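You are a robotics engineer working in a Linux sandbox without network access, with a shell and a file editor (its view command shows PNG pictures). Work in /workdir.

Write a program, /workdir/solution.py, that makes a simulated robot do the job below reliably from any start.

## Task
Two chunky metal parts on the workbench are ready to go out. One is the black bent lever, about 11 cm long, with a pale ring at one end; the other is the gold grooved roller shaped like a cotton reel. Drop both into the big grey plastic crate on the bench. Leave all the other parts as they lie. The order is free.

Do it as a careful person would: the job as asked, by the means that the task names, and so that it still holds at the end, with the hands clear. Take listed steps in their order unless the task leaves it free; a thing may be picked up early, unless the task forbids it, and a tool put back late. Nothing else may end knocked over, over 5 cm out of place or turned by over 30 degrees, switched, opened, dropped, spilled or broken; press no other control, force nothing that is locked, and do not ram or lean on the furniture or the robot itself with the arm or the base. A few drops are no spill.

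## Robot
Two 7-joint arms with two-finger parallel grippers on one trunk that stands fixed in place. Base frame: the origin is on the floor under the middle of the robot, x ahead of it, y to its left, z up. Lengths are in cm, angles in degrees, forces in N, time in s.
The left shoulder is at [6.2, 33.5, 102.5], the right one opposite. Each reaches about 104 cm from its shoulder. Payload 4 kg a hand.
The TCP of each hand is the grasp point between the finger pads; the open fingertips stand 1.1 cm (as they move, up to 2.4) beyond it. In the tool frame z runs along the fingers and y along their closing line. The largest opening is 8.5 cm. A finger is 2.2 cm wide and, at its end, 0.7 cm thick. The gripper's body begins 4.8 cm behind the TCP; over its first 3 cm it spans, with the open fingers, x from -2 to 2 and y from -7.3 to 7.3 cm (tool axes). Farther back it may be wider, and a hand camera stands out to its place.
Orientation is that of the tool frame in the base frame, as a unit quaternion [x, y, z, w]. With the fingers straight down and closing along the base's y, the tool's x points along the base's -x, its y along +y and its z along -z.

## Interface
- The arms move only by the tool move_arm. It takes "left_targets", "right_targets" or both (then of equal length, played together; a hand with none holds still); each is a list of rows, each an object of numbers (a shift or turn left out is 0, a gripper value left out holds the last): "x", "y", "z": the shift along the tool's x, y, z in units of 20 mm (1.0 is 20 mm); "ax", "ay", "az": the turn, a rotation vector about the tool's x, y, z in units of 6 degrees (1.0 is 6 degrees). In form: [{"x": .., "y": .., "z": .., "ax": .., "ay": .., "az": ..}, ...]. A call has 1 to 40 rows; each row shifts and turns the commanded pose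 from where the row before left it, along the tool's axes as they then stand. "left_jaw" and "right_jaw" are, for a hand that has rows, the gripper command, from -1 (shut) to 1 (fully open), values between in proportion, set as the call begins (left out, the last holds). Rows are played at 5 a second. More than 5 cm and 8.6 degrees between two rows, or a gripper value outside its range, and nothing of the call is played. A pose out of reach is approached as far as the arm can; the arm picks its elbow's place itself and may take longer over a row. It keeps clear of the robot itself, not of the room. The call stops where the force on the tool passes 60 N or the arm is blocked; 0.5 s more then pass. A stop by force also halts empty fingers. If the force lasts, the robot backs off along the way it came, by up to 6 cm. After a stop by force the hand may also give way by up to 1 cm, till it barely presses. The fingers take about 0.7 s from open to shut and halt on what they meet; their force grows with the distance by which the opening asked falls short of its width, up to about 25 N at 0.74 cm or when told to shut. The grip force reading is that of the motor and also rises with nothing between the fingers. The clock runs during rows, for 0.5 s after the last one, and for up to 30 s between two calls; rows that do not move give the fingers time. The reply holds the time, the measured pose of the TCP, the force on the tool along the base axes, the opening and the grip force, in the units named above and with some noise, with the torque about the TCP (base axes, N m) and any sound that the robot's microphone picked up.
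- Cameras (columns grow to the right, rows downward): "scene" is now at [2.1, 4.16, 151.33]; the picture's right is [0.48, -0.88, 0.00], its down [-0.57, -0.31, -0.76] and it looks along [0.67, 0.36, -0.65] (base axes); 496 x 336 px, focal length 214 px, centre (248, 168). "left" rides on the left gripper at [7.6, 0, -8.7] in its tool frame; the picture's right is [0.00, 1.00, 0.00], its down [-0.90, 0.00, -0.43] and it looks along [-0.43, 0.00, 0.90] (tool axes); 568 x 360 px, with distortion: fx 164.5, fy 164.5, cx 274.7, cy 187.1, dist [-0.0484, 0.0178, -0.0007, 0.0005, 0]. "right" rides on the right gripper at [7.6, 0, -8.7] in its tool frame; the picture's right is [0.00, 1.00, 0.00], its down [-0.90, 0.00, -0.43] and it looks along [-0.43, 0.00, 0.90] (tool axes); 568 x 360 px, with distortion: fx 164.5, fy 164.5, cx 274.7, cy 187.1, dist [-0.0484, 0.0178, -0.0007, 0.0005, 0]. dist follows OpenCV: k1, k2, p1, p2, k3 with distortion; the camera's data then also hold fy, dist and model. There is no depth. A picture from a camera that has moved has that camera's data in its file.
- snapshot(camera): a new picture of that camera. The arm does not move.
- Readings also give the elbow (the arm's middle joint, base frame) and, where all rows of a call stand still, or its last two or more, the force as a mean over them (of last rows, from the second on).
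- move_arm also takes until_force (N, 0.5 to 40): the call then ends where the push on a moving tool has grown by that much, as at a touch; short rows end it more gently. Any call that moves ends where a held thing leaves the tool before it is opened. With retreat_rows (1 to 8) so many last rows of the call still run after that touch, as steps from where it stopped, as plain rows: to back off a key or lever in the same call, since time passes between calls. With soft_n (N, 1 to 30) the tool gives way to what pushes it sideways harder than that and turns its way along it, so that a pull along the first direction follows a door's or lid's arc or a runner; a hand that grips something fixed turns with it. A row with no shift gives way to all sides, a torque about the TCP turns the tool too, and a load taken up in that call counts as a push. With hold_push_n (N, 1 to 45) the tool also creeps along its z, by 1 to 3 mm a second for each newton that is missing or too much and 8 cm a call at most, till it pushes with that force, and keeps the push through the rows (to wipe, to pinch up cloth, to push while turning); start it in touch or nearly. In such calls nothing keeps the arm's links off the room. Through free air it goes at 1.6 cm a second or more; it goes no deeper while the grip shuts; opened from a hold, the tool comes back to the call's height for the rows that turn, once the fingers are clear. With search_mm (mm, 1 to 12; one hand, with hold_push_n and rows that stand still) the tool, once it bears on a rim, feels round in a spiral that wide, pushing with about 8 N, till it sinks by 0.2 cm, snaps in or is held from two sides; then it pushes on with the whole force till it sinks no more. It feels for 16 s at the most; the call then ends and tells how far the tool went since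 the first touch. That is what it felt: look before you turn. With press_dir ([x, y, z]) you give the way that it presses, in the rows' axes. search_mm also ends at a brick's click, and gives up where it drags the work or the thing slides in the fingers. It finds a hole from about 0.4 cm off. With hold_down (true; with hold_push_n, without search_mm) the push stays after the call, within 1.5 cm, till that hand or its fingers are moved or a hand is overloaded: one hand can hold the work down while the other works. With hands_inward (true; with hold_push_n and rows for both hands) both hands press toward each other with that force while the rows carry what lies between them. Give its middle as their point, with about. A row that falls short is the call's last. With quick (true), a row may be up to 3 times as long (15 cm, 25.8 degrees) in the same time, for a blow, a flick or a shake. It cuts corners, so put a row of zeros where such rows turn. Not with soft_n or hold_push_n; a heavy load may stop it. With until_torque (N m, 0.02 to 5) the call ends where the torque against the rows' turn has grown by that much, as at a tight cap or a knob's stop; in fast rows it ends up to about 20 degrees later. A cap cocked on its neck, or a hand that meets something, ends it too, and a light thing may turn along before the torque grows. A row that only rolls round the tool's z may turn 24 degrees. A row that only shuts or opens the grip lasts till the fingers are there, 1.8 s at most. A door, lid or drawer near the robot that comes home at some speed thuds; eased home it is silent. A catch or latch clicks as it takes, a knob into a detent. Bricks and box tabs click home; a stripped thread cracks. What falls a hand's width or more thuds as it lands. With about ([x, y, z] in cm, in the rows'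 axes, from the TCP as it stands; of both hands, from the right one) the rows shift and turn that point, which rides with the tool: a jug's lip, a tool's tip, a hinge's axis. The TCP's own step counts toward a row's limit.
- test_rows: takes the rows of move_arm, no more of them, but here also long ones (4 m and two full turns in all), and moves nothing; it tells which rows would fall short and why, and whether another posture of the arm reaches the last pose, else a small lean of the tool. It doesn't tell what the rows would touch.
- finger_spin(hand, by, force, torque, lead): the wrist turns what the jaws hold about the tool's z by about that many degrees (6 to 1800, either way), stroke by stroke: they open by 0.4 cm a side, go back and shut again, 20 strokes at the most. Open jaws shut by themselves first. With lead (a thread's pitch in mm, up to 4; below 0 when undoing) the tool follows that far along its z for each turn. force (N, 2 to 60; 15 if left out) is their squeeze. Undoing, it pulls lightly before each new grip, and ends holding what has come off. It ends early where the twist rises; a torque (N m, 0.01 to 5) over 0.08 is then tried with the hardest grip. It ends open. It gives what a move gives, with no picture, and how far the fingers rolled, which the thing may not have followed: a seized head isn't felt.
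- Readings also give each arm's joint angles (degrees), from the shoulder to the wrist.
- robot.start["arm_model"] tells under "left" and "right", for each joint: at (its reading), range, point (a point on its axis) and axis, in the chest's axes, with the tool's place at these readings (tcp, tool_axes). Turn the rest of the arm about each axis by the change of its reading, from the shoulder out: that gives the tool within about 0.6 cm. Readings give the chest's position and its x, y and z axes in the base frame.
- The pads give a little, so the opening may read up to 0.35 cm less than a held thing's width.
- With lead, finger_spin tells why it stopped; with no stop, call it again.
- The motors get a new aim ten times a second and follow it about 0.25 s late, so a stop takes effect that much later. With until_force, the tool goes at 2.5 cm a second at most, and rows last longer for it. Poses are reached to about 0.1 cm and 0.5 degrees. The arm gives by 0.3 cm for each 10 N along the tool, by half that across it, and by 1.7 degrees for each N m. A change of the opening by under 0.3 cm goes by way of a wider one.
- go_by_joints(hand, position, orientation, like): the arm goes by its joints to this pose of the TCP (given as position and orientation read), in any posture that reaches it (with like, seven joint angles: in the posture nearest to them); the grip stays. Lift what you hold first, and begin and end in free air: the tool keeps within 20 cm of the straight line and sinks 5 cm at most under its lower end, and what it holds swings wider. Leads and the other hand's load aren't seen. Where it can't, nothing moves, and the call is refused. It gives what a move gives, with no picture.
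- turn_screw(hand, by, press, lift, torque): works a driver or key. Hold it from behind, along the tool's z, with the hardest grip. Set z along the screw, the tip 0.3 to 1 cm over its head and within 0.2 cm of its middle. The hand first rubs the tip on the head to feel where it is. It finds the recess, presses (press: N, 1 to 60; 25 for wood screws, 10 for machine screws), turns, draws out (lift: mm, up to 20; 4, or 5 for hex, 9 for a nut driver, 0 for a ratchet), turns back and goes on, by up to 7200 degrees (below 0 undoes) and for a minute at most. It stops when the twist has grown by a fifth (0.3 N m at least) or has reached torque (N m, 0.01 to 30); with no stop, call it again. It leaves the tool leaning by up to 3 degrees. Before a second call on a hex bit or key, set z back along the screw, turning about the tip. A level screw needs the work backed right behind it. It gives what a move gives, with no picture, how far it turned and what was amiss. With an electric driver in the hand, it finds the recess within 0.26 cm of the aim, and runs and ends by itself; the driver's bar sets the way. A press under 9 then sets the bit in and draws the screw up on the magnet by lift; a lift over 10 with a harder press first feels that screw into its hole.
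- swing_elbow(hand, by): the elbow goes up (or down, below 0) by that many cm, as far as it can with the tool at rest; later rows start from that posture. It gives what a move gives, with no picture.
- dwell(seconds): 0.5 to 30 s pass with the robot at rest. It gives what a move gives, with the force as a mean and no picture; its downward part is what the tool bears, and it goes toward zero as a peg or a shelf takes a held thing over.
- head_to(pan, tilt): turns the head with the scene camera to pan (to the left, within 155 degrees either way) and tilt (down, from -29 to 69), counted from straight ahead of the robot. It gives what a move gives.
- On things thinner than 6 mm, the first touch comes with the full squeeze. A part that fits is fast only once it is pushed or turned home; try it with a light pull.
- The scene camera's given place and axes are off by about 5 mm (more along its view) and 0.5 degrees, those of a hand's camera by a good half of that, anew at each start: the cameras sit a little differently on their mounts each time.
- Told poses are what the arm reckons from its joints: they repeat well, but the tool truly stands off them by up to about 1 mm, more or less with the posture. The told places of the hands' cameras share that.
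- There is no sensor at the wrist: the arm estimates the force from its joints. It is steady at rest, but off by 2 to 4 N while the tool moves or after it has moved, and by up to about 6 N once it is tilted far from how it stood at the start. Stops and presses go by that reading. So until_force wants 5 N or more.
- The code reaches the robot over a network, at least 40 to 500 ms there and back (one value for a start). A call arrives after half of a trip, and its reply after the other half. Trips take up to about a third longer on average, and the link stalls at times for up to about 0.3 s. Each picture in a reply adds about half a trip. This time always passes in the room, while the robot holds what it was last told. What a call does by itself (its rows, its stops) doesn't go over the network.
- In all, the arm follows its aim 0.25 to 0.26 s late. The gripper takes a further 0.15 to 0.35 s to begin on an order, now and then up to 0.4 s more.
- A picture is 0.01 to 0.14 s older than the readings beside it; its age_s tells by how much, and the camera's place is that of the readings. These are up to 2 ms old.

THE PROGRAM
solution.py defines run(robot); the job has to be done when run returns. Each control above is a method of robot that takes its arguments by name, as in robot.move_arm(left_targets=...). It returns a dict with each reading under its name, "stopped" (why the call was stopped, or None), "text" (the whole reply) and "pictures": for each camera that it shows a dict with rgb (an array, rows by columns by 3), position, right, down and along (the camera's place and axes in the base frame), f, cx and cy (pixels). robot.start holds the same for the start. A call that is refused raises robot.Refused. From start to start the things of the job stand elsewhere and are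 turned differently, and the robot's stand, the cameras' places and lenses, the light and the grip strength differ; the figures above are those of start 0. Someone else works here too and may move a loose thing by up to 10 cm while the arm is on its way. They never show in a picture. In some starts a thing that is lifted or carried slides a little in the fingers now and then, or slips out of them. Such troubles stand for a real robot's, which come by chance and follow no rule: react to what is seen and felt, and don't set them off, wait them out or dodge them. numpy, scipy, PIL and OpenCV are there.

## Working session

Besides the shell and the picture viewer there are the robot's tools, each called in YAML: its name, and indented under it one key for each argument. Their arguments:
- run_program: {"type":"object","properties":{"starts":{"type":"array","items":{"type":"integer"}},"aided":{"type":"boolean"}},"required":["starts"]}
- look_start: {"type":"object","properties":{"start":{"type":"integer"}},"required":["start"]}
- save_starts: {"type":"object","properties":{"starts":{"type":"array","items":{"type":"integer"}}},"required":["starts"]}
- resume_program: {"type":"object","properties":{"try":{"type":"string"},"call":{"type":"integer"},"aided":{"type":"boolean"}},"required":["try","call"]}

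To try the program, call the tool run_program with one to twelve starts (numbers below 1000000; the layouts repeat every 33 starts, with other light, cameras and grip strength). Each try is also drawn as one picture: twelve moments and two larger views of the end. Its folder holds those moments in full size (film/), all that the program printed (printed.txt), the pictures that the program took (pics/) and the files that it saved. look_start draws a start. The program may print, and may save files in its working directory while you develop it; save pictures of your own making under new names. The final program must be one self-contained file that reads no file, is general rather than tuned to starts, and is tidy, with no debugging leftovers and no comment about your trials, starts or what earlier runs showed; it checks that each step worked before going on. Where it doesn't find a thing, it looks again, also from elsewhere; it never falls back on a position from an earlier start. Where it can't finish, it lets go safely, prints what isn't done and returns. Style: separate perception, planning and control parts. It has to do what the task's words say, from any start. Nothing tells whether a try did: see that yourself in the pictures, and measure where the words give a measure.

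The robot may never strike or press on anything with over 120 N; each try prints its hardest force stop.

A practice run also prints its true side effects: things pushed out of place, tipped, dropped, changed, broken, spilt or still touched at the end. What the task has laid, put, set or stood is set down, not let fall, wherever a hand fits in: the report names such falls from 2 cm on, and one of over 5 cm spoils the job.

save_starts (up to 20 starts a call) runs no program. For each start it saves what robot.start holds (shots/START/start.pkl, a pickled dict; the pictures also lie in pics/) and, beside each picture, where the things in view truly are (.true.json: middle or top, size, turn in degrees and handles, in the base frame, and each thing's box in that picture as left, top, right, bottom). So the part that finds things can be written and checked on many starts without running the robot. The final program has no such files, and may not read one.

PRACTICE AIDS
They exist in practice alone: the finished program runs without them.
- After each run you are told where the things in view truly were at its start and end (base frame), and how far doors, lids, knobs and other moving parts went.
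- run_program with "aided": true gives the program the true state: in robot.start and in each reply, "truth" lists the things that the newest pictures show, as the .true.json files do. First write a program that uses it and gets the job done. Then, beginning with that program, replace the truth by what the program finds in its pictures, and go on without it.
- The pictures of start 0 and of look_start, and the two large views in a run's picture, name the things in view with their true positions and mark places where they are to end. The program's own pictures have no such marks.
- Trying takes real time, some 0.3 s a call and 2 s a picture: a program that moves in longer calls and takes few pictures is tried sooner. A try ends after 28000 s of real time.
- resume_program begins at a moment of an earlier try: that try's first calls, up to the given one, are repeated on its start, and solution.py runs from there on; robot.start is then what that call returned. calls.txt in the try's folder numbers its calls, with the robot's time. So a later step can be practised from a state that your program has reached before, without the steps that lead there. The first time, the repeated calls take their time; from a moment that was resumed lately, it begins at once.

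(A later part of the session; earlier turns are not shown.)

```bash
cd /workdir && cat src/d_* src/e_* src/f_*
```

```text
class Chart:
    """A square of a level plane, cut into cells; pictures are laid onto it to be compared."""

    def __init__(self, centre, cells, cell):
        self.centre, self.cells, self.cell = np.asarray(centre, float), cells, cell
        steps = (np.arange(cells) - cells // 2) * cell
        self.points = self.centre + lattice(steps, steps, [0.0]).reshape(cells, cells, 3)

    def lay(self, view, image):
        return view.at(image, self.points)

    def seen(self, view):
        return (self.lay(view, view.clear) > 0.99).astype(np.float32)


def stereo_points(views, bench):
    """Points of the room on which several views from above agree, and which of them lie on bold edges."""
    main, *others = views
    altitude = main.origin[2] - bench
    chart = Chart([*main.origin[:2], bench], 480, altitude / 168)
    middle = np.full(2, chart.cells // 2)

    def texture(view):
        _, green, blue = np.moveaxis(np.log(blur(view.rgb, 0.8) + 20.0), 2, 0)
        tinted = view.shade + 1.5 * (green - blue)
        detail = chart.lay(view, tinted - blur(tinted, 2.5)) * chart.seen(view)
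        return np.dstack([detail, blur(detail * detail, 2.0) + 2e-5])

    detail, energy = np.moveaxis(texture(main), 2, 0)
    parallaxes = np.arange(-0.98, 1.9, 0.02)
    heights = altitude * parallaxes / (1 + parallaxes)
    agreement = np.ones((len(heights), chart.cells, chart.cells), np.float32)
    for view in others:
        other, base = texture(view), (view.origin - main.origin)[1::-1] / chart.cell
        for layer, height in zip(agreement, heights):
            spread = 1 / (1 - height / (view.origin[2] - bench))
            scale = spread * (1 - height / altitude)
            warp = np.column_stack([scale * np.eye(2), middle * (1 - scale) + base * (1 - spread)])
            moved = cv2.warpAffine(other, warp, detail.shape, flags=cv2.INTER_LINEAR | cv2.WARP_INVERSE_MAP)
            np.minimum(layer, 2 * blur(detail * moved[..., 0], 2.0) / (energy + moved[..., 1]), out=layer)
    doubt = (0.38 * heights.clip(0) / altitude).astype(np.float32)[:, None, None]
    best = (agreement - doubt).argmax(axis=0).clip(1, len(heights) - 2)
    below, peak, above = (np.take_along_axis(agreement, best[None] + k, 0)[0] for k in (-1, 0, 1))
    best = best + np.clip(0.5 * (above - below) / np.maximum(2 * peak - above - below, 1e-6), -0.5, 0.5)
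    agreed = (peak > 0.4) & (np.abs(best - ndimage.median_filter(best, 5)) < 2)
    agreed &= ndimage.minimum_filter(np.all([chart.seen(view) for view in views], axis=0), 7)
    agreed = ndimage.binary_opening(agreed, np.ones((3, 3)))
    # A window takes its height from its strongest edge, so only the cells on that edge are kept.
    edge = np.hypot(*np.gradient(chart.lay(main, main.shade))) * chart.seen(main)
    agreed &= edge > 0.45 * ndimage.maximum_filter(edge, 13)
    rise = np.interp(best[agreed], np.arange(len(heights)), heights) / altitude
    points = chart.points[agreed] + (main.origin - chart.points[agreed]) * rise[:, None]
    company = cKDTree(points).query_ball_point(points, 6.5 * chart.cell * (1 - rise.clip(0)), return_length=True)
    return points[company >= 10], energy[agreed][company >= 10] > 0.045 ** 2


def skyline_points(views, crate):
    """Points of the things that tower over the bench, from views that look across it."""
    frame = views[0].axes * [[1], [-1], [-1]]
    points, bold = stereo_points([view.turned(frame) for view in views], frame[2] @ views[0].origin - 60.0)
    points = points[bold] @ frame
    height = points[:, 2] - crate.foot[2]
    on_crate = (crate.beyond(CRATE_HALF_RIM, points) < 8.0) & (height < CRATE_HEIGHT + 3.0)
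    on_robot = shoulder_distance(points) < 50.0
    return points[(height > 12.0) & ~on_crate & ~on_robot]


def bench_height(points, spot):
    """The height that most of the points round `spot` share."""
    heights = points[(level_distance(points, spot) < 25) & (np.abs(points[:, 2] - spot[2]) < 8), 2]
    if len(heights) < 200:
        return spot[2]
    levels = spot[2] + np.arange(-8.0, 8.0, 0.1)
    commonest = levels[np.argmax((np.abs(heights - levels[:, None]) < 0.3).sum(axis=1))]
    return float(np.median(heights[np.abs(heights - commonest) < 0.5]))


def flat(points):
    """Level coordinates as complex numbers."""
    return points[..., 0] + 1j * points[..., 1]


def outline(placement, eye, height):
    """The edges that a placed thing shows to `eye`, cast onto the level plane at `height`. Gives, as
    complex numbers, the points and what is expected there of the two fields of `edge_fields`."""
    thing, cell = placement.thing, placement.thing.cell / 4

    def cast(points):
        points = placement.place(points)
        return flat(eye + (points - eye) * ((height - eye[2]) / (points[:, 2] - eye[2]))[:, None])

    def with_normals(loop, span):
        along = np.roll(loop, -span) - np.roll(loop, span)
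        return loop, 1j * along / (np.abs(along) + 1e-9)

    shapes = [cast(body) for body in thing.bodies + thing.other_bodies]
    every = np.concatenate(shapes)
    corner = every.real.min() + 1j * every.imag.min() - (2 + 2j) * cell
    canvas = np.zeros((int(np.ptp(every.imag) / cell) + 6, int(np.ptp(every.real) / cell) + 6), np.uint8)
    for index, shape in enumerate(shapes):
        pixels = np.rint(((shape - corner) / cell).view(float).reshape(-1, 2)).astype(np.int32)
        cv2.fillConvexPoly(canvas, cv2.convexHull(pixels), 1 if index < len(thing.bodies) else 2)
    contour = max(cv2.findContours(canvas, cv2.RETR_EXTERNAL, cv2.CHAIN_APPROX_NONE)[0], key=len)[:, 0]
    points, normals = with_normals(corner + flat(contour) * cell, 3)
    edges = [(points[::4], normals[::4], canvas[contour[::4, 1], contour[::4, 0]] == 1)]
    facing = placement.axes[:, 2] @ (eye - placement.origin) / np.linalg.norm(eye - placement.origin)
    edges += [(*with_normals(cast(loop), 1), np.zeros(len(loop), bool))
              for loop in thing.face_edges if facing * np.sign(loop[0, 2]) > 0.5]
    points, normals, toned = (np.concatenate(column) for column in zip(*edges))
    # Edges of the commonest direction count less, lest any straight line pass for a long thing.
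    weights = 1 - (normals ** 2 * np.mean(normals ** 2).conj()).real
    return (points, (1 - TONE_SHARE) * normals ** 2 * weights / weights.sum(),
            TONE_SHARE * normals * weights * toned / weights[toned].sum())


def edge_fields(view, chart, tone):
    """On the chart: the direction of the edges (as a doubled angle), the direction in which `tone` fades,
    both of length near 1 at a clear edge, and where the view sees anything."""
    seen = cv2.erode(chart.seen(view), np.ones((3, 3), np.uint8))
    cells_per_pixel = np.linalg.norm(view.origin - chart.centre) / view.focal[0] / chart.cell

    def fading(image):
        along_x, along_y = np.gradient(blur(chart.lay(view, image), 0.7))
        slope = -(along_x + 1j * along_y) * cells_per_pixel
        noise = max(2 * np.median(np.abs(slope[seen > 0])), 0.01) if seen.any() else 1.0
        return seen * slope / noise

    plain, toned = fading(view.shade), fading(getattr(view, tone))
    direction = (plain ** 2 + toned ** 2) / (np.abs(plain) ** 2 + np.abs(toned) ** 2 + 2)
    return direction.astype(np.complex64), (toned / np.hypot(np.abs(toned), 1)).astype(np.complex64), seen


def rough_placements(thing, views, centre, span, count):
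    """For each rest, the `count` placements within `span` of `centre` whose outlines from above suit best."""
    lift = UP * thing.level
    chart = Chart(centre + lift, fft.next_fast_len(int(2 * (span + thing.radius) / thing.cell)), thing.cell)
    direction, tone, seen = map(sum, zip(*[edge_fields(view, chart, thing.tone) for view in views]))
    seen = np.maximum(seen, min(len(views), 1.5))
    spectra = [fft.fft2(ndimage.gaussian_filter(summed / seen, 0.8)) for summed in (direction, tone)]
    within = level_distance(chart.points, centre) < span
    found = []
    for rest in thing.rests:
        best, best_yaw = np.full(seen.shape, -1.0), np.zeros(seen.shape)
        for yaw in [0.0] if rest.round_from_above else np.arange(0.0, 360.0, 200 * thing.cell / thing.radius):
            points, *expected = outline(Placement(thing, rest, np.zeros(3), yaw), UP * 1000, thing.level)
            cells = tuple(np.rint(axis / chart.cell).astype(int) for axis in (points.real, points.imag))
            product = 0
            for spectrum, values in zip(spectra, expected):
                stamp = np.zeros(seen.shape, np.complex64)
                np.add.at(stamp, cells, values)
                product = product + spectrum * fft.fft2(stamp).conj()
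            score = fft.ifft2(product).real * within
            best_yaw[score > best] = yaw
            best = np.maximum(best, score)
        peaks = map(tuple, np.argwhere((best == ndimage.maximum_filter(best, 11)) & within))
        for peak in sorted(peaks, key=best.__getitem__, reverse=True)[:count]:
            found.append(Placement(thing, rest, chart.points[peak] - lift, best_yaw[peak], best[peak]))
    return found


def refine_placement(guess, views):
    """The guess, shifted and turned to where its outline suits the views best, with a score up to 1."""
    thing = guess.thing
    chart = Chart(guess.foot + UP * thing.level, int(4 * thing.radius / thing.cell) + 60, thing.cell / 2)
    fields = [edge_fields(view, chart, thing.tone) for view in views]
    fields = [(np.dstack([direction, tone]).view(np.float32), seen) for direction, tone, seen in fields]

    def agreement(moves):
        spin = np.exp(1j * np.radians(moves[:, 2:]))
        total = in_sight = 0.0
        for (points, direction, tone), (layers, seen) in zip(outlines, fields):
            at = (points - flat(guess.foot)) * spin + flat(moves)[:, None] + flat(guess.foot - chart.centre)
            pixels = np.stack([at.imag, at.real], axis=-1) / chart.cell + chart.cells // 2
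            found = sample(layers, pixels).view(np.complex64).conj()
            total = total + (found[..., 0] * direction * spin ** 2 + found[..., 1] * tone * spin).real.sum(axis=1)
            in_sight = in_sight + sample(seen, pixels).mean(axis=1)
        return total / np.maximum(in_sight, 0.8 * len(views) ** 0.5)

    for step in (1.5 * thing.cell, 0.4 * thing.cell):
        outlines = [outline(guess, view.origin, chart.centre[2]) for view in views]
        turn = 0 if guess.rest.round_from_above else np.degrees(step / thing.radius)
        (x, y, yaw), score = climb(agreement, [0, 0, 0], [step, step, turn], rounds=2)
        guess = replace(guess, foot=guess.foot + [x, y, 0], yaw=guess.yaw + yaw, score=score)
    return guess


def placements(thing, views, centre, span, count):
    """Where the thing may lie within `span` of `centre` (a point of its support), the likeliest first."""
    found = [refine_placement(guess, views) for guess in rough_placements(thing, views, centre, span, count)]
    return sorted(found, key=lambda placement: -placement.score)


def hidden_by_crate(crate, eye, points):
    """Whether a wall of the crate stands between `eye` and each of the points."""
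    points = np.asarray(points)[..., None, :]
    rim_share = (crate.foot[2] + CRATE_HEIGHT - points[..., 2:]) / (eye[2] - points[..., 2:])
    rays = points + (eye - points) * rim_share * np.linspace(0, 1, 12)[:, None]
    beyond = crate.beyond(CRATE_HALF_RIM, rays)
    outer_face = np.linspace(0.5 + CRATE_HALF_FLOOR[0] - CRATE_HALF_RIM[0], 1.0, 12)
    return (beyond < outer_face).any(axis=-1) & (beyond > -CRATE_RIM_WIDTH).any(axis=-1)


def littered_spots(view, crate):
    """Places within reach where the head camera sees many small bright things, the busiest first."""
    xx, yy, xy = (ndimage.gaussian_filter(view.shade, 1.3, order) for order in ((0, 2), (2, 0), (1, 1)))
    dots = (-(xx + yy) / 2 - np.hypot((xx - yy) / 2, xy) - 0.02).clip(0)
    chart = Chart(crate.foot, 360, 0.5)
    in_reach = np.interp(shoulder_distance(chart.points), [35, 45, 80, 92], [0, 1, 1, 0])
    hidden = ndimage.binary_dilation(hidden_by_crate(crate, view.origin, chart.points), iterations=4)
    from_crate = crate.beyond(CRATE_HALF_RIM, chart.points)
    litter = chart.lay(view, dots) * (~hidden & (from_crate > 0)) * in_reach
    litter = ndimage.gaussian_filter(litter, 14) * np.exp(-from_crate / 50)
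    peaks = map(tuple, np.argwhere((litter == ndimage.maximum_filter(litter, 41)) & (litter > 0.2 * litter.max())))
    return [chart.points[peak] for peak in sorted(peaks, key=litter.__getitem__, reverse=True)]


def without_crate_walls(view, crate):
    """The view with the crate's walls blanked, so that their edges pass for nothing else."""
    walls = hidden_by_crate(crate, view.origin, view.ground(crate.foot[2], stride=2))
    blanked = copy.copy(view)
    blanked.clear = view.clear * ~walls.repeat(2, axis=0).repeat(2, axis=1)[:view.rgb.shape[0], :view.rgb.shape[1]]
    return blanked


def sightings(part, views, crate, spot):
    """Where the part may lie round `spot`, on the bench or in the crate, the likeliest first."""
    found = []
    for guess in rough_placements(part, views, np.array([*spot[:2], crate.foot[2]]), 30.0, 7):
        if is_in_crate(guess, crate):
            guess = guess.shifted(UP * CRATE_FLOOR)
        found.append(refine_placement(guess, views))
    found = [placement for placement in found if placement.score > part.fair_score]
    return sorted(found, key=lambda placement: -placement.score)


def newcomers(part, before, after, crate, spot, known):
    """Places round `spot`, apart from the known placements, where something like the part has turned up
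    between two head pictures."""
    ratio = (after["rgb"] + 20.0) / (before["rgb"] + 20.0)
    change = without_crate_walls(View({**after, "rgb": 60.0 * ratio / np.median(ratio, axis=(0, 1))}), crate)
    found = placements(replace(part, cell=0.35), [change], np.array([*spot[:2], crate.foot[2]]), 55.0, 5)
    return [new.foot for new in found if new.score > STILL_THERE_SCORE
            and all(level_distance(old.corners, new.foot).min() > 2.0 for old in known)][:3]


def is_in_crate(placement, crate):
    return bool(crate.beyond(CRATE_HALF_FLOOR, placement.foot) < 0)


def belongs_to(placement, points):
    """Which of the stereo points lie on the placed part."""
    close = cKDTree(placement.corners[:, :2]).query(points[:, :2], distance_upper_bound=0.9)[0] < 0.9
    return close & (points[:, 2] < placement.corners[:, 2].max() + 2.0)
```

```bash
cd /workdir && cat src/g_*
```

```text
# ======================================================================================================
# Planning
# ======================================================================================================

SURVEY_ALTITUDE, SURVEY_STANDOFF, SURVEY_BASELINE = 32.0, 12.0, 6.0
SURVEY_CEILING = 8.5        # over the bench; what stands higher is known better from the lookouts
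PINCH_HEIGHT, PINCH_PLAY = 1.2, 1.4
SMALL_PART_HEIGHT = 3.3
DRAG_LENGTH = 6.0


def high_elbow(side, wrist):
    """The highest place of the elbow with the wrist there, or None if the wrist is out of easy reach."""
    line = wrist - SHOULDER[side]
    span = np.linalg.norm(line)
    if not 30.0 < span < UPPER_ARM + FOREARM - 1.2 or np.hypot(*line[:2]) < 16.0 or line[0] < -5.0:
        return None
    line = line / span
    along = (UPPER_ARM ** 2 - FOREARM ** 2 + span ** 2) / (2 * span)
    across = UP - line * line[2]
    return SHOULDER[side] + along * line + np.sqrt(UPPER_ARM ** 2 - along ** 2) * across / np.linalg.norm(across)


def reachable(side, pose):
    elbow = high_elbow(side, pose.wrist)
    return elbow is not None and (pose.wrist - elbow) @ pose.axes[:, 2] / FOREARM > np.cos(np.radians(MAX_WRIST_BEND))


def park_pose(side):
    """High up beside the robot, out of the head camera's view and of the other arm's way."""
    heading = 50.0 if side == "left" else -50.0
    return Pose(SHOULDER[side] + unit(heading) * 38.0 + UP * 26.0, heading, 25.0)


def blend(side, start, end, share):
    """The pose so far along the straight way between two; the camera never swings round by the shoulder."""
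    first, last = (bearing(SHOULDER[side], pose.position) for pose in (start, end))
    turn = last - first + wrap(end.heading - last) - wrap(start.heading - first)
    return Pose(start.position + share * (end.position - start.position), start.heading + share * turn,
                start.lean + share * (end.lean - start.lean))


def hover(side, pose, crate, over_rim=8.0):
    """The pose drawn back till it is so high over the crate's rim, and leant as far as the reach asks."""
    rise = max(crate.foot[2] + CRATE_HEIGHT + over_rim - pose.position[2], 0.0)
    pose = pose.drawn_back(rise / np.cos(np.radians(pose.lean)))
    leans = (replace(pose, lean=lean) for lean in np.arange(pose.lean, 76.0, 2.0))
    return next((leant for leant in leans if reachable(side, leant)), pose)


def pinch_pose(foot, heading, lean):
    """The pose in which the shut pads just touch the support and are centred on a small thing over `foot`."""
    tilt = np.radians(max(lean, 0.1))
    behind = PINCH_HEIGHT * np.tan(tilt)
    ahead = min(PINCH_HEIGHT / np.tan(tilt), PAD_WIDTH / np.cos(tilt) - behind)
    lowest_corner = Pose(foot - unit(heading) * (ahead - behind) / 2, heading, lean)
    return lowest_corner.shifted(lowest_corner.axes @ [PAD_WIDTH / 2, 0.0, -tip_reach(0.0)])


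def way_out(pose):
    """The two poses by which the hand leaves a pinch pose, and in reverse comes to it."""
    lifted = pose.shifted(UP * 1.5)
    return [lifted, lifted.drawn_back(5.0)]


def hand_gap(pose, opening, points, load=0.0):
    """The least distance of the points from the hand, from the space between its fingers, and from a
    flat load of the given radius; below 0 inside."""
    load_box = [[-load, 0.0, -load / 2], [load, opening / 2, load / 2]]
    boxes = np.concatenate([finger_boxes(opening), [CAMERA_BOX, load_box]])
    boxes[:, 0, 1] = -boxes[:, 1, 1]
    local = ((points - pose.position) @ pose.axes)[:, None]
    outside = np.maximum(boxes[:, 0] - local, local - boxes[:, 1])
    return (np.linalg.norm(outside.clip(0), axis=2) + outside.max(axis=2).clip(None, 0)).min(initial=np.inf)


def cheapest(options, further_cost):
    """Of (cost, option) pairs, the option that costs least once `further_cost` is added; None if all fail."""
    best, least = None, np.inf
    for cost, option in sorted(options, key=lambda pair: pair[0]):
        if cost >= least:
            break
        cost += further_cost(option)
        if cost < least:
            best, least = option, cost
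    return best


class Room:
    """What the arms keep clear of: the crate, and a column under each of the points seen over the bench."""

    def __init__(self, crate, points):
        self.crate, self.bench = crate, crate.foot[2]
        tops = points[(points[:, 2] > self.bench + 0.55) & (crate.beyond(CRATE_HALF_RIM, points) > 1.5)]
        tops = tops[np.argsort(-tops[:, 2])]
        tops = tops[np.unique(np.rint(tops[:, :2] / 0.4), axis=0, return_index=True)[1]]
        is_small = tops[:, 2] < self.bench + SMALL_PART_HEIGHT
        walls = [crate.place(rounded_rectangle(CRATE_HALF_FLOOR + share * (CRATE_HALF_RIM - CRATE_HALF_FLOOR), 2.0,
                                               share * CRATE_HEIGHT)) for share in np.linspace(0, 1, 13)]
        walls.append(crate.place(CRATE.face_edges[1]))
        self.small = cKDTree(self.columns(tops[is_small]))
        self.tall = cKDTree(np.vstack([self.columns(tops[~is_small]), *walls]))

    def columns(self, tops):
        points = (tops[:, None] - UP * np.arange(0.0, 25.0)[:, None]).reshape(-1, 3)
        return points[points[:, 2] > self.bench]

    def crowding(self, side, poses, opening, load=0.0):
        """A cost for how close hand and arm come to things in these poses; infinite for a tall thing hit."""
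        tall_gap = small_gap = np.inf
        for pose in poses:
            if not reachable(side, pose):
                return np.inf
            elbow, palm = high_elbow(side, pose.wrist), pose.drawn_back(5.0).position
            links = np.vstack([np.linspace(SHOULDER[side], elbow, 15), np.linspace(elbow, pose.wrist, 12),
                               np.linspace(pose.wrist, pose.drawn_back(11.0).position, 8)])
            tall, small = (tree.data[tree.query_ball_point(palm, 15.0)] for tree in (self.tall, self.small))
            link_gap = self.tall.query(links, distance_upper_bound=12.0)[0].min() - ARM_RADIUS
            tall_gap = min(tall_gap, link_gap - 1.0, hand_gap(pose, opening, tall, load))
            small_gap = min(small_gap, hand_gap(pose, opening, small, load))
            if tall_gap < 0.2:
                return np.inf
        return 20.0 * max(1 - tall_gap / 4.5, 0) ** 3 + 1.5 * max(1 - small_gap / 0.8, 0) ** 2


class Search:
    """A map of how likely a part is to lie at each place, which fruitless looks wear down."""

    def __init__(self, leads):
        self.chart = Chart(leads[0], 100, 2.0)
        self.in_reach = np.interp(shoulder_distance(self.chart.points), [30, 45, 100, 108], [0, 1, 1, 0])
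        self.chance = np.zeros_like(self.in_reach)
        self.followed = []
        self.follow_up(leads, 11.0)

    def follow_up(self, leads, spread=5.0):
        """Raise the chance round those of the leads that are new, most of all round the first."""
        for rank, lead in enumerate(leads):
            if all(level_distance(lead, old) > 3.0 for old in self.followed):
                self.chance += 0.3 ** rank * self.in_reach * np.exp(-level_distance(self.chart.points, lead) / spread)
                self.followed.append(lead)

    def best_spot(self):
        smooth = ndimage.gaussian_filter(self.chance, 2.0)
        return self.chart.points[np.unravel_index(smooth.argmax(), smooth.shape)]

    def rule_out(self, spot, views):
        self.chance[level_distance(self.chart.points, spot) < 8.0] *= 0.3
        for view in views:
            # Straight under the camera the lamps glare on the metal; far off it is too small to be known.
            clarity = np.interp(level_distance(self.chart.points, view.origin), [4, 10, 28, 40], [0.1, 0.6, 0.6, 0])
            self.chance *= 1 - clarity * self.chart.seen(view)


def plan_route(room, side, start, end):
    """The way from one hover pose to another: straight, or bent toward the shoulder round tall things."""
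    middle = blend(side, start, end, 0.5)
    inward = unit(bearing(middle.position, SHOULDER[side]))

    def crowding(via):
        poses = [blend(side, via, far, share) for far in (start, end) for share in np.arange(0.0, 1.0, 0.2)]
        return room.crowding(side, poses, FULL_OPENING)

    return [cheapest([(pull / 50, middle.shifted(inward * pull)) for pull in (0, 10, 20, 30)], crowding) or middle, end]


def plan_lookout(side, spot):
    """Four poses high up in front of the robot, from which the hand camera looks across the bench."""
    heading = bearing(SHOULDER[side], spot)
    pose = Pose(SHOULDER[side] + unit(heading) * 49.0 + UP * 30.0, heading, 70.0)
    right, down, _ = CAMERA_AXES_IN_TOOL @ pose.axes.T
    return [pose] + [pose.shifted(7.0 * way) for way in (right, -down, -right)]


def plan_survey(room, spot, busy_side, spent_eyes):
    """An arm and three poses from which its camera sees `spot` obliquely, away from the spent viewpoints."""
    options = []
    for side, turn, rise, standoff in itertools.product(SHOULDER, range(-75, 76, 25), (0.0, 6.0), (1.0, 1.5, 2.0)):
        heading = bearing(SHOULDER[side], spot) + turn
        eye = spot - unit(heading) * SURVEY_STANDOFF * standoff + UP * (SURVEY_ALTITUDE + rise)
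        staleness = sum(4.0 * max(1 - level_distance(eye, spent) / 12.0, 0) for spent in spent_eyes)
        cost = abs(turn) / 75 + rise / 6 + 2 * standoff + 1.5 * (busy_side not in (None, side)) + staleness
        for aside in (90.0, -90.0):
            eyes = [eye - unit(heading) * SURVEY_BASELINE, eye, eye + unit(heading + aside) * SURVEY_BASELINE]
            blocked = np.mean([hidden_by_crate(room.crate, each, circle(*spot[:2], 4.0, spot[2], 6)) for each in eyes])
            for lean in range(28, 58, 4):
                to_tcp = -Pose(eye, heading, lean).axes @ CAMERA_IN_TOOL
                poses = [Pose(each + to_tcp, heading, lean) for each in eyes]
                options.append((cost + lean / 15 + 10 * blocked, (side, poses)))

    def crowding(option):
        side, poses = option
        return room.crowding(side, poses + [hover(side, poses[0], room.crate)], FULL_OPENING)

    return cheapest(options, crowding)


@dataclass(frozen=True, eq=False)
class Grasp:
    side: str
    pose: Pose
    width: float
    placement: Placement

    @property
    def opening(self):
        return self.width + PINCH_PLAY

    def shifted(self, by):
        return replace(self, pose=self.pose.shifted(by), placement=self.placement.shifted(by))


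def pinches(placement):
    """Ways to take a part between the pads: a cost, the point under their middle, the heading, the width."""
    part = placement.thing
    lengthwise = bearing((0, 0), placement.axes @ unit(part.lengthwise))
    for turn, slide in itertools.product(range(0, 360, 10), (0.0, 1.0, -1.0) if part.radius > 3 else (0.0,)):
        heading = lengthwise + turn
        skew = 0.0 if placement.rest.round_from_above else wrap(2 * turn) / 2
        along, across = unit([heading, heading + 90.0]) @ (placement.corners - placement.foot).T
        across = across[np.abs(along - slide) < PAD_WIDTH / 2 + 0.2]
        foot = placement.foot + unit(heading) * slide + unit(heading + 90.0) * (across.min() + across.max()) / 2
        if np.ptp(across) < 6.0:
            yield (skew * part.radius / 70) ** 2 + slide ** 2, foot, heading, np.ptp(across)


def plan_grasp(room, placement, busy_side, failed):
    """The grasp that best combines a square grip, an easy posture and room round the hand."""
    options = []
    for (cost, foot, heading, width), side in itertools.product(pinches(placement), SHOULDER):
        turn = abs(wrap(heading - bearing(SHOULDER[side], foot)))
        if turn > 110:
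            continue
        repeats = sum(level_distance(foot, old.placement.foot) < 2.0 and abs(wrap(heading - old.pose.heading)) < 15.0
                      for old in failed)
        cost += (turn / 80) ** 2 + 0.8 * (side != busy_side) + 3.0 * repeats
        options += [(cost + ((lean - 10) / 22) ** 2, Grasp(side, pinch_pose(foot, heading, lean), width, placement))
                    for lean in range(0, 73, 3)]

    def crowding(grasp):
        lifted, look = way_out(grasp.pose)
        poses = [grasp.pose, lifted, look, hover(grasp.side, look, room.crate)]
        return room.crowding(grasp.side, poses, grasp.opening)

    return cheapest(options, crowding)


def plan_drag(room, placement):
    """An arm and two poses between which its shut fingertips draw a hemmed-in part into the open."""
    middle = placement.corners[level_distance(placement.corners, placement.foot) < 1.5]
    top = middle[middle[:, 2] > middle[:, 2].max() - 0.5].mean(axis=0)
    options = []
    for side, turn in itertools.product(SHOULDER, range(-90, 91, 10)):
        heading = bearing(SHOULDER[side], top) + turn
        pull = -DRAG_LENGTH * unit(heading)
        space = min(room.tall.query(top + pull)[0], room.small.query(top + pull)[0] + 2.0, 10.0)
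        for lean in range(0, 73, 6):
            start = pinch_pose(top, heading, lean)
            options.append((abs(turn) / 90 + lean / 45 - space, (side, start, start.shifted(pull))))

    def crowding(option):
        side, start, end = option
        near, clear = start.drawn_back(1.2), way_out(start)[1]  # from `near` on, the fingertips go by feel
        return room.crowding(side, [near, end, clear, hover(side, clear, room.crate)], 0.0)

    return cheapest(options, crowding)


def plan_release(room, grasp, stowed):
    """The pose in which the held part stands on the crate's floor, clear of the walls and of `stowed`."""
    part, options = grasp.placement.thing, []
    for foot in room.crate.place(lattice(np.arange(-10.0, 11.0, 2.5), (-3.0, 0.0, 3.0), [CRATE_FLOOR])):
        if any(level_distance(other.corners, foot).min() < max(part.radius + 2.0, 6.0) for other in stowed):
            continue
        for turn, lean in itertools.product(range(-60, 61, 20), range(0, 55, 5)):
            heading = bearing(SHOULDER[grasp.side], foot) + turn
            cost = (abs(lean - grasp.pose.lean) * part.radius / 60 + abs(turn) / 90
                    + level_distance(foot, grasp.pose.position) / 40)
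            options.append((cost, pinch_pose(foot, heading, lean)))

    def crowding(pose):
        over = pose.shifted(UP * part.radius)
        poses = [pose, over, over.drawn_back(8.0), hover(grasp.side, over, room.crate)]
        return room.crowding(grasp.side, poses, grasp.opening + 1.0)

    return cheapest(options, crowding)


def plan_carry(room, grasp, start, release):
    """The short way for a held part from `start` to over `release`, never higher than the rim demands."""
    side, load = grasp.side, grasp.placement.thing.radius
    first, last = (hover(side, pose, room.crate, 3.5 + 0.75 * load) for pose in (start, release.shifted(UP * load)))
    bearable = room.crowding(side, [start], grasp.width, load) + 0.3
    for share in np.arange(0.8, 0.0, -0.1):
        gate = blend(side, first, last, share)
        climb_out = [blend(side, start, gate, step) for step in np.linspace(0.1, 1.0, 12)]
        if room.crowding(side, climb_out, grasp.width, load) < min(bearable, 4.0):
            return [gate, last]
    return [first, last]
```

```bash
cd /workdir && cat src/h_*
```

```text
# ======================================================================================================
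# Control
# ======================================================================================================

ATTEMPTS, LOOKS_PER_SEARCH = 7, 8
ROW_SHIFT_UNIT, ROW_TURN_UNIT, ROW_TURN_LIMIT = 2.0, 6.0, 8.4
TOUCH_FORCE = 6.0
FIRM_OPENING, EMPTY_OPENING = 1.2, 0.15


class Setback(Exception):
    """A step did not work; the hand has to back out and look again."""


def rows_to(pose, position, axes):
    """The row that takes the tool from `position` and `axes` to a nearby pose; several if it has far to turn."""
    turn = Rotation.from_matrix(axes.T @ pose.axes).as_rotvec(degrees=True)
    count = int(np.linalg.norm(turn) / ROW_TURN_LIMIT) + 1
    shift = dict(zip(("x", "y", "z"), map(float, axes.T @ (pose.position - position) / ROW_SHIFT_UNIT)))
    twist = dict(zip(("ax", "ay", "az"), map(float, turn / count / ROW_TURN_UNIT)))
    return [{**shift, **twist}] + [twist] * (count - 1)


class Arm:
    """One arm with its gripper and camera."""

    def __init__(self, robot, side):
        self.robot, self.side, self.readings = robot, side, robot.start
        self.mount_error = np.zeros(3)
        self.told_to_shut = False

    def read(self, name):
        return np.asarray(self.readings[f"{self.side}_{name}"], float)

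    @property
    def axes(self):
        return Rotation.from_quat(self.read("orientation")).as_matrix()

    @property
    def pose(self):
        heading, lean = bearing((0, 0), self.axes[:, 1]) + 90.0, np.degrees(np.arcsin(self.axes[2, 0]))
        return Pose(self.read("position"), heading, lean)

    @property
    def opening(self):
        return float(self.read("opening"))

    @property
    def is_holding(self):
        return self.told_to_shut and self.opening > EMPTY_OPENING

    def distance_to(self, pose):
        return np.linalg.norm(self.read("position") - pose.position)

    def play(self, rows, opening=None, **options):
        if opening is not None:
            self.told_to_shut = opening == 0.0
            options[f"{self.side}_jaw"] = float(np.clip(2 * opening / FULL_OPENING - 1, -1, 1))
        self.readings = self.robot.move_arm(**{f"{self.side}_targets": rows}, **options)
        return self.readings["stopped"]

    def rows_through(self, poses, step):
        """Rows of at most `step` that lead straight from pose to pose."""
        position, axes, rows = self.read("position"), self.axes, []
        for start, goal in zip([self.pose] + poses, poses):
            turn = np.hypot(blend(self.side, start, goal, 1.0).heading - start.heading, goal.lean - start.lean)
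            count = int(max(np.linalg.norm(goal.position - start.position) / step, turn / 7.0)) + 1
            for share in np.arange(1, count + 1) / count:
                pose = blend(self.side, start, goal, share)
                rows += rows_to(pose, position, axes)
                position, axes = pose.position, pose.axes
        return rows

    def follow(self, poses, opening=None, step=4.5):
        """Move through free air, and make sure of arriving."""
        rows, was_empty = self.rows_through(poses, step), not self.is_holding
        for first in range(0, len(rows), 40):
            stopped = self.play(rows[first:first + 40], opening)
            if stopped:
                self.play([{}])  # the readings only hold once the arm has come to rest
                if was_empty and "left the tool" in stopped:  # late word of a loss that is already known
                    return self.follow(poses, opening, step)
                raise Setback(stopped)
        if self.distance_to(poses[-1]) > 1.5:
            raise Setback("the arm fell short")

    def feel_toward(self, pose):
        """Move slowly to `pose`, or to the first touch on the way; tells why it stopped short."""
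        return self.play(self.rows_through([pose], 0.4)[:40], until_force=TOUCH_FORCE)

    def touch_down(self, pose):
        """Sink to just under `pose` or to the first touch, ease off, and tell how high over `pose` that was."""
        aim = pose.shifted(-UP * 0.8)
        give = 0.0 if self.feel_toward(aim) else self.pose.position[2] - aim.position[2]
        height = self.pose.position[2] - pose.position[2]
        self.follow([pose.shifted(UP * (height + give + 0.25))])
        return height

    def set_opening(self, opening):
        self.play([{}], opening)

    def elbow_sag(self):
        """How far the elbow hangs under where the planning takes it to be."""
        wanted = high_elbow(self.side, self.pose.wrist)
        return 0.0 if wanted is None else float(wanted[2] - self.read("elbow")[2])

    def raise_elbow(self):
        if self.elbow_sag() > 1.0:
            self.readings = self.robot.swing_elbow(hand=self.side, by=self.elbow_sag() + 2.0)

    def take_park_posture(self):
        park = park_pose(self.side)
        try:
            self.readings = self.robot.go_by_joints(hand=self.side, position=park.position.tolist(), like=PARK_POSTURE,
                                                    orientation=Rotation.from_matrix(park.axes).as_quat().tolist())
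        except self.robot.Refused:
            self.follow([park])
        if self.distance_to(park) > 3.0:
            raise Setback("the arm could not get out of the way")

    def picture(self):
        return self.robot.snapshot(camera=self.side)["pictures"][self.side]

    def look(self):
        return View(self.picture(), self.opening, self.mount_error)

    def get_ready(self):
        """Rise, swing out to the parking place, and measure how the camera sits on the hand."""
        rise = max(park_pose(self.side).position[2] - 4.0 - self.pose.position[2], 0.0)
        self.follow([self.pose.shifted(UP * rise)], FULL_OPENING)
        first = self.picture()
        self.take_park_posture()
        self.mount_error = measure_mount_error([first, self.picture()])


@dataclass(eq=False)
class Survey:
    """Three views of a spot, and what they show."""
    spot: np.ndarray
    views: list
    points: np.ndarray
    sightings: dict = field(default_factory=dict)
    up_to_date: bool = True


class Job:
    """Finds the parts, stows them in the crate one by one, and keeps track of what has been seen."""

    def __init__(self, robot):
        self.robot = robot
        self.arms = {side: Arm(robot, side) for side in SHOULDER}
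        self.busy_side = None
        self.grasp = None                               # the grasp that is under way
        self.crate = None
        self.overview = None                            # the head camera's picture before anything was touched
        self.skyline = np.empty((0, 3))
        self.surveys = []
        self.leads = {}                                 # where to look for each part, the likeliest place first
        self.haunts = {part: [] for part in PARTS}      # where each part has been found so far
        self.stowed = {}                                # where parts have been seen to lie in the crate
        self.missed = []                                # placements that a look from close by did not bear out
        self.failed_grasps = []

    # ---- moving about

    def room(self, apart_from=None):
        """The room as the last two surveys showed it, without the parts that are stowed or being taken."""
        points = np.vstack([self.skyline] + [survey.points for survey in self.surveys[-2:]])
        for part in {apart_from, *self.stowed} - {None}:
            for placement in self.haunts[part]:
                points = points[~belongs_to(placement, points)]
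        return Room(self.crate, points)

    def park(self):
        if self.busy_side is not None:
            arm = self.arms[self.busy_side]
            arm.follow([hover(arm.side, arm.pose, self.crate)])
            with contextlib.suppress(Setback):  # the joints may still find a way where the rows do not
                arm.follow(plan_route(self.room(), arm.side, arm.pose, park_pose(arm.side)))
            arm.take_park_posture()
            self.busy_side = None

    def travel(self, side, pose, opening=None):
        """Bring a hand to `pose` by way of the air over the crate's rim, with the other arm parked."""
        if side != self.busy_side:
            self.park()
        self.busy_side, arm = side, self.arms[side]
        arm.follow([hover(side, arm.pose, self.crate)])
        arm.follow(plan_route(self.room(), side, arm.pose, hover(side, pose, self.crate)), opening)
        arm.raise_elbow()
        arm.follow([pose])
        return arm

    # ---- looking

    def head_picture(self):
        return self.robot.snapshot(camera="scene")["pictures"]["scene"]

    def views_from(self, side, poses):
        arm = self.travel(side, poses[0], FULL_OPENING)
        views = [arm.look()]
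        for pose in poses[1:]:
            arm.follow([pose])
            views.append(arm.look())
        return views

    def find_crate(self):
        """Turn the head till it has a good view of the crate."""
        def look_toward(pan):
            self.robot.head_to(pan=float(np.clip(pan, -150, 150)), tilt=45)
            self.overview = self.head_picture()
            self.crate = placements(CRATE, [View(self.overview)], unit(pan) * 55 + UP * USUAL_BENCH_HEIGHT, 65.0, 3)[0]
            return self.crate.score

        scores = {}
        for pan in self.robot.start["head pan, tilt"][0] + np.array([0, -25, 25, -55, 55, -100, 100]):
            scores[pan] = look_toward(pan)
            if self.crate.is_sure:
                return
        if look_toward(max(scores, key=scores.get)) < 0.45:
            raise Setback("the crate is nowhere to be seen")

    def crate_has_moved(self, arm):
        """Locate the crate anew from above it, or else from the head."""
        for look in (arm.look, lambda: View(self.head_picture())):
            views = [look()]
            here, elsewhere = refine_placement(self.crate, views), placements(CRATE, views, self.crate.foot, 14.0, 2)[0]
            now = elsewhere if elsewhere.score > here.score + 0.1 else here
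            if now.score > CRATE.fair_score:
                shift, self.crate = cKDTree(now.corners).query(self.crate.corners)[0].max(), now
                return shift > 2.0
        raise Setback("the crate is not where it was")

    def survey(self, spot, spent=()):
        """An up-to-date survey of the spot from another viewpoint than the spent ones; None if out of reach."""
        last = self.surveys[-1] if self.surveys else None
        if last and last.up_to_date and last not in spent and level_distance(last.spot, spot) < 13.0:
            return last
        spot = np.array([*spot[:2], self.crate.foot[2]])
        plan = plan_survey(self.room(), spot, self.busy_side, [survey.views[0].origin for survey in spent])
        if plan is None:
            return None
        behind, middle, beside = self.views_from(*plan)
        views = [middle, behind, beside]
        points, bold = stereo_points([without_crate_walls(view, self.crate) for view in views], spot[2])
        if not self.surveys:
            self.crate = replace(self.crate, foot=np.array([*self.crate.foot[:2], bench_height(points, spot)]))
            closer = refine_placement(self.crate, views)
            self.crate = closer if closer.score > CRATE.fair_score / 2 else self.crate
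        points = points[bold & (points[:, 2] < self.crate.foot[2] + SURVEY_CEILING)]
        self.surveys.append(Survey(spot, [without_crate_walls(view, self.crate) for view in views], points))
        return self.surveys[-1]

    def look_round(self):
        """Find the crate, the tall things, and for each part the places where it is worth looking closely."""
        self.find_crate()
        spots = littered_spots(View(self.overview), self.crate) + [self.crate.foot]
        for side in self.arms:
            views = self.views_from(side, plan_lookout(side, spots[0]))
            self.skyline = np.vstack([self.skyline, skyline_points(views, self.crate)])
        survey = next(filter(None, map(self.survey, spots)), None)
        for part in PARTS:
            found = survey and self.recognise(part, survey)
            self.leads[part] = [found.foot] + spots if found else spots

    def recognise(self, part, survey):
        """The part's placement in the survey, or None."""
        if part not in survey.sightings:
            survey.sightings[part] = sightings(part, survey.views, self.crate, survey.spot)
        return next((found for found in survey.sightings[part] if not self.may_be_look_alike(found)), None)

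    def may_be_look_alike(self, found):
        """A middling match only counts where the part is known to have been, or where there was none at first."""
        if found.is_sure or any(level_distance(found.foot, old.foot) < 2.5 for old in self.haunts[found.thing]):
            return False
        views = self.surveys[0].views
        if not any(view.at(view.clear, found.corners).mean() > 0.8 for view in views):
            return not found.is_likely
        return refine_placement(found, views).score > found.score - 0.25

    def find(self, part):
        """Look for the part till one survey is sure of it or two from different sides agree."""
        search, spot, spent, doubtful = Search(self.leads[part]), self.leads[part][0], [], []
        for count in range(LOOKS_PER_SEARCH):
            survey = self.survey(spot, spent)
            found = survey and self.recognise(part, survey)
            if found:
                central = level_distance(found.foot, survey.spot) < 15.0 or level_distance(found.foot, spot) < 2.0
                seen_twice = any(level_distance(found.foot, other.foot) < 1.5 for other in doubtful)
                if (central or is_in_crate(found, self.crate)) and (found.is_sure or seen_twice):
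                    self.haunts[part].append(found)
                    self.leads[part] = [found.foot]
                    return found
                doubtful.append(found)
            search.rule_out(spot, survey.views if survey else [])
            if survey:
                spent.append(survey)
                search.follow_up([sighting.foot for sighting in survey.sightings[part] if sighting.is_likely])
            if count == 0 and not found:
                self.park()
                known = sum(self.haunts.values(), [])
                search.follow_up(newcomers(part, self.overview, self.head_picture(), self.crate, spot, known))
            spot = found.foot if found else search.best_spot()
        return None

    # ---- handling

    def check_place(self, arm, placement):
        """How far the part lies from where it was found, as seen from close by; it must not have moved away."""
        now = refine_placement(placement, [arm.look()])
        if now.score > STILL_THERE_SCORE and level_distance(now.foot, placement.foot) < 0.9:
            return (now.foot - placement.foot) * (now.score > placement.thing.fair_score)
        if any(level_distance(placement.foot, earlier.foot) < 1.0 for earlier in self.missed):
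            return np.zeros(3)  # it was missed here before and yet found again, so only glare hides it
        self.missed.append(placement)
        raise Setback("it is no longer where it was")

    def pick(self, grasp):
        """Take the part and lift it clear of its neighbours."""
        self.surveys[-1].up_to_date = False
        arm = self.travel(grasp.side, way_out(grasp.pose)[1], grasp.opening)
        self.grasp = grasp = grasp.shifted(self.check_place(arm, grasp.placement))
        lifted, clear = way_out(grasp.pose)
        shallowest = 1.1 if self.failed_grasps else 0.6
        arm.feel_toward(lifted)
        if arm.distance_to(lifted) > 0.6 or arm.touch_down(grasp.pose) > shallowest:
            self.failed_grasps.append(grasp)
            raise Setback("the fingers met something on the way down")
        self.check_place(arm, grasp.placement)
        arm.set_opening(0.0)
        if not FIRM_OPENING < arm.opening < grasp.width + 0.5:
            self.failed_grasps.append(grasp)
            raise Setback("the fingers did not close on it")
        arm.follow([lifted, clear], step=2.0)
        if arm.opening < FIRM_OPENING:
            raise Setback("it slipped as it was lifted")

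    def back_out(self):
        """Give up the grasp that is under way, first putting back whatever is still between the fingers."""
        if self.grasp is None:
            return
        arm, pose = self.arms[self.grasp.side], self.grasp.pose
        if arm.is_holding:
            if arm.distance_to(pose) > 8.0:
                self.travel(arm.side, way_out(pose)[1])
            if arm.distance_to(pose) > 1.5:
                arm.feel_toward(pose.shifted(UP * 2.5))
                arm.touch_down(pose)
            arm.set_opening(self.grasp.opening + 0.4)
        if arm.distance_to(pose) < 5.0:
            arm.follow(way_out(arm.pose), step=2.0)
        self.grasp = None

    def drag_clear(self, placement):
        """Press lightly on a part that cannot be grasped where it lies, and draw it into the open."""
        plan = plan_drag(self.room(apart_from=placement.thing), placement)
        if plan is not None:
            side, start, end = plan
            self.surveys[-1].up_to_date = False
            arm = self.travel(side, way_out(start)[1], 0.0)
            arm.feel_toward(way_out(start)[0])
            pressing = UP * (arm.touch_down(start) - 0.4)
            arm.follow([start.shifted(pressing), end.shifted(pressing), *way_out(end)], step=0.6)

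    def carry(self, grasp):
        """Bring the held part over the crate, and give the pose in which it will stand on the floor."""
        arm = self.arms[grasp.side]
        for _ in range(3):
            room = self.room(apart_from=grasp.placement.thing)
            release = plan_release(room, grasp, self.stowed.values())
            if release is None:
                break
            arm.follow(plan_carry(room, grasp, arm.pose, release))
            if not arm.is_holding:
                raise Setback("it slipped out of the fingers")
            if not self.crate_has_moved(arm):
                return release
        raise Setback("there is no clear way into the crate")

    def put(self, grasp):
        """Set the held part down on the crate's floor and let go."""
        arm, part = self.arms[grasp.side], grasp.placement.thing
        try:
            release = self.carry(grasp)
            arm.raise_elbow()
            arm.follow([release.shifted(UP * part.radius)], step=3.0)
            arm.touch_down(release)
        finally:
            self.leads[part] = [np.array([*arm.pose.position[:2], self.crate.foot[2]]), grasp.placement.foot]
        arm.set_opening(grasp.opening + 1.0)
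        self.grasp = None
        arm.follow(way_out(arm.pose), step=2.0)

    def stow(self, part):
        """Work on the part till it is seen to lie in the crate, or till it is no use."""
        self.stowed.pop(part, None)
        for attempt in range(ATTEMPTS + 1):
            try:
                self.back_out()
                if attempt > 2:  # start afresh from a known posture
                    self.park()
                found = self.find(part)
                if found and is_in_crate(found, self.crate):
                    self.stowed[part] = found
                if not found or part in self.stowed or attempt == ATTEMPTS:
                    return
                grasp = plan_grasp(self.room(apart_from=part), found, self.busy_side, self.failed_grasps)
                if grasp is None:
                    self.drag_clear(found)
                    self.survey(found.foot, self.surveys[-3:])
                    raise Setback("no grasp leaves the hand enough room")
                self.pick(grasp)
                self.put(grasp)
            except (Setback, self.robot.Refused) as setback:
                print(f"The {part.name}: {setback}. Looking again.")

    def do(self):
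        for arm in self.arms.values():
            arm.get_ready()
        self.look_round()
        # The second round checks each part once more, and gives one that failed another chance.
        for part in PARTS + PARTS[::-1]:
            self.stow(part)


def run(robot):
    job = Job(robot)
    for stage in (job.do, job.back_out, job.park):
        try:
            stage()
        except (Setback, robot.Refused) as setback:
            print(f"Stopped: {setback}.")
    for part in PARTS:
        print(f"The {part.name} is in the crate." if part in job.stowed
              else f"Not done: the {part.name} was not seen in the crate.")
```

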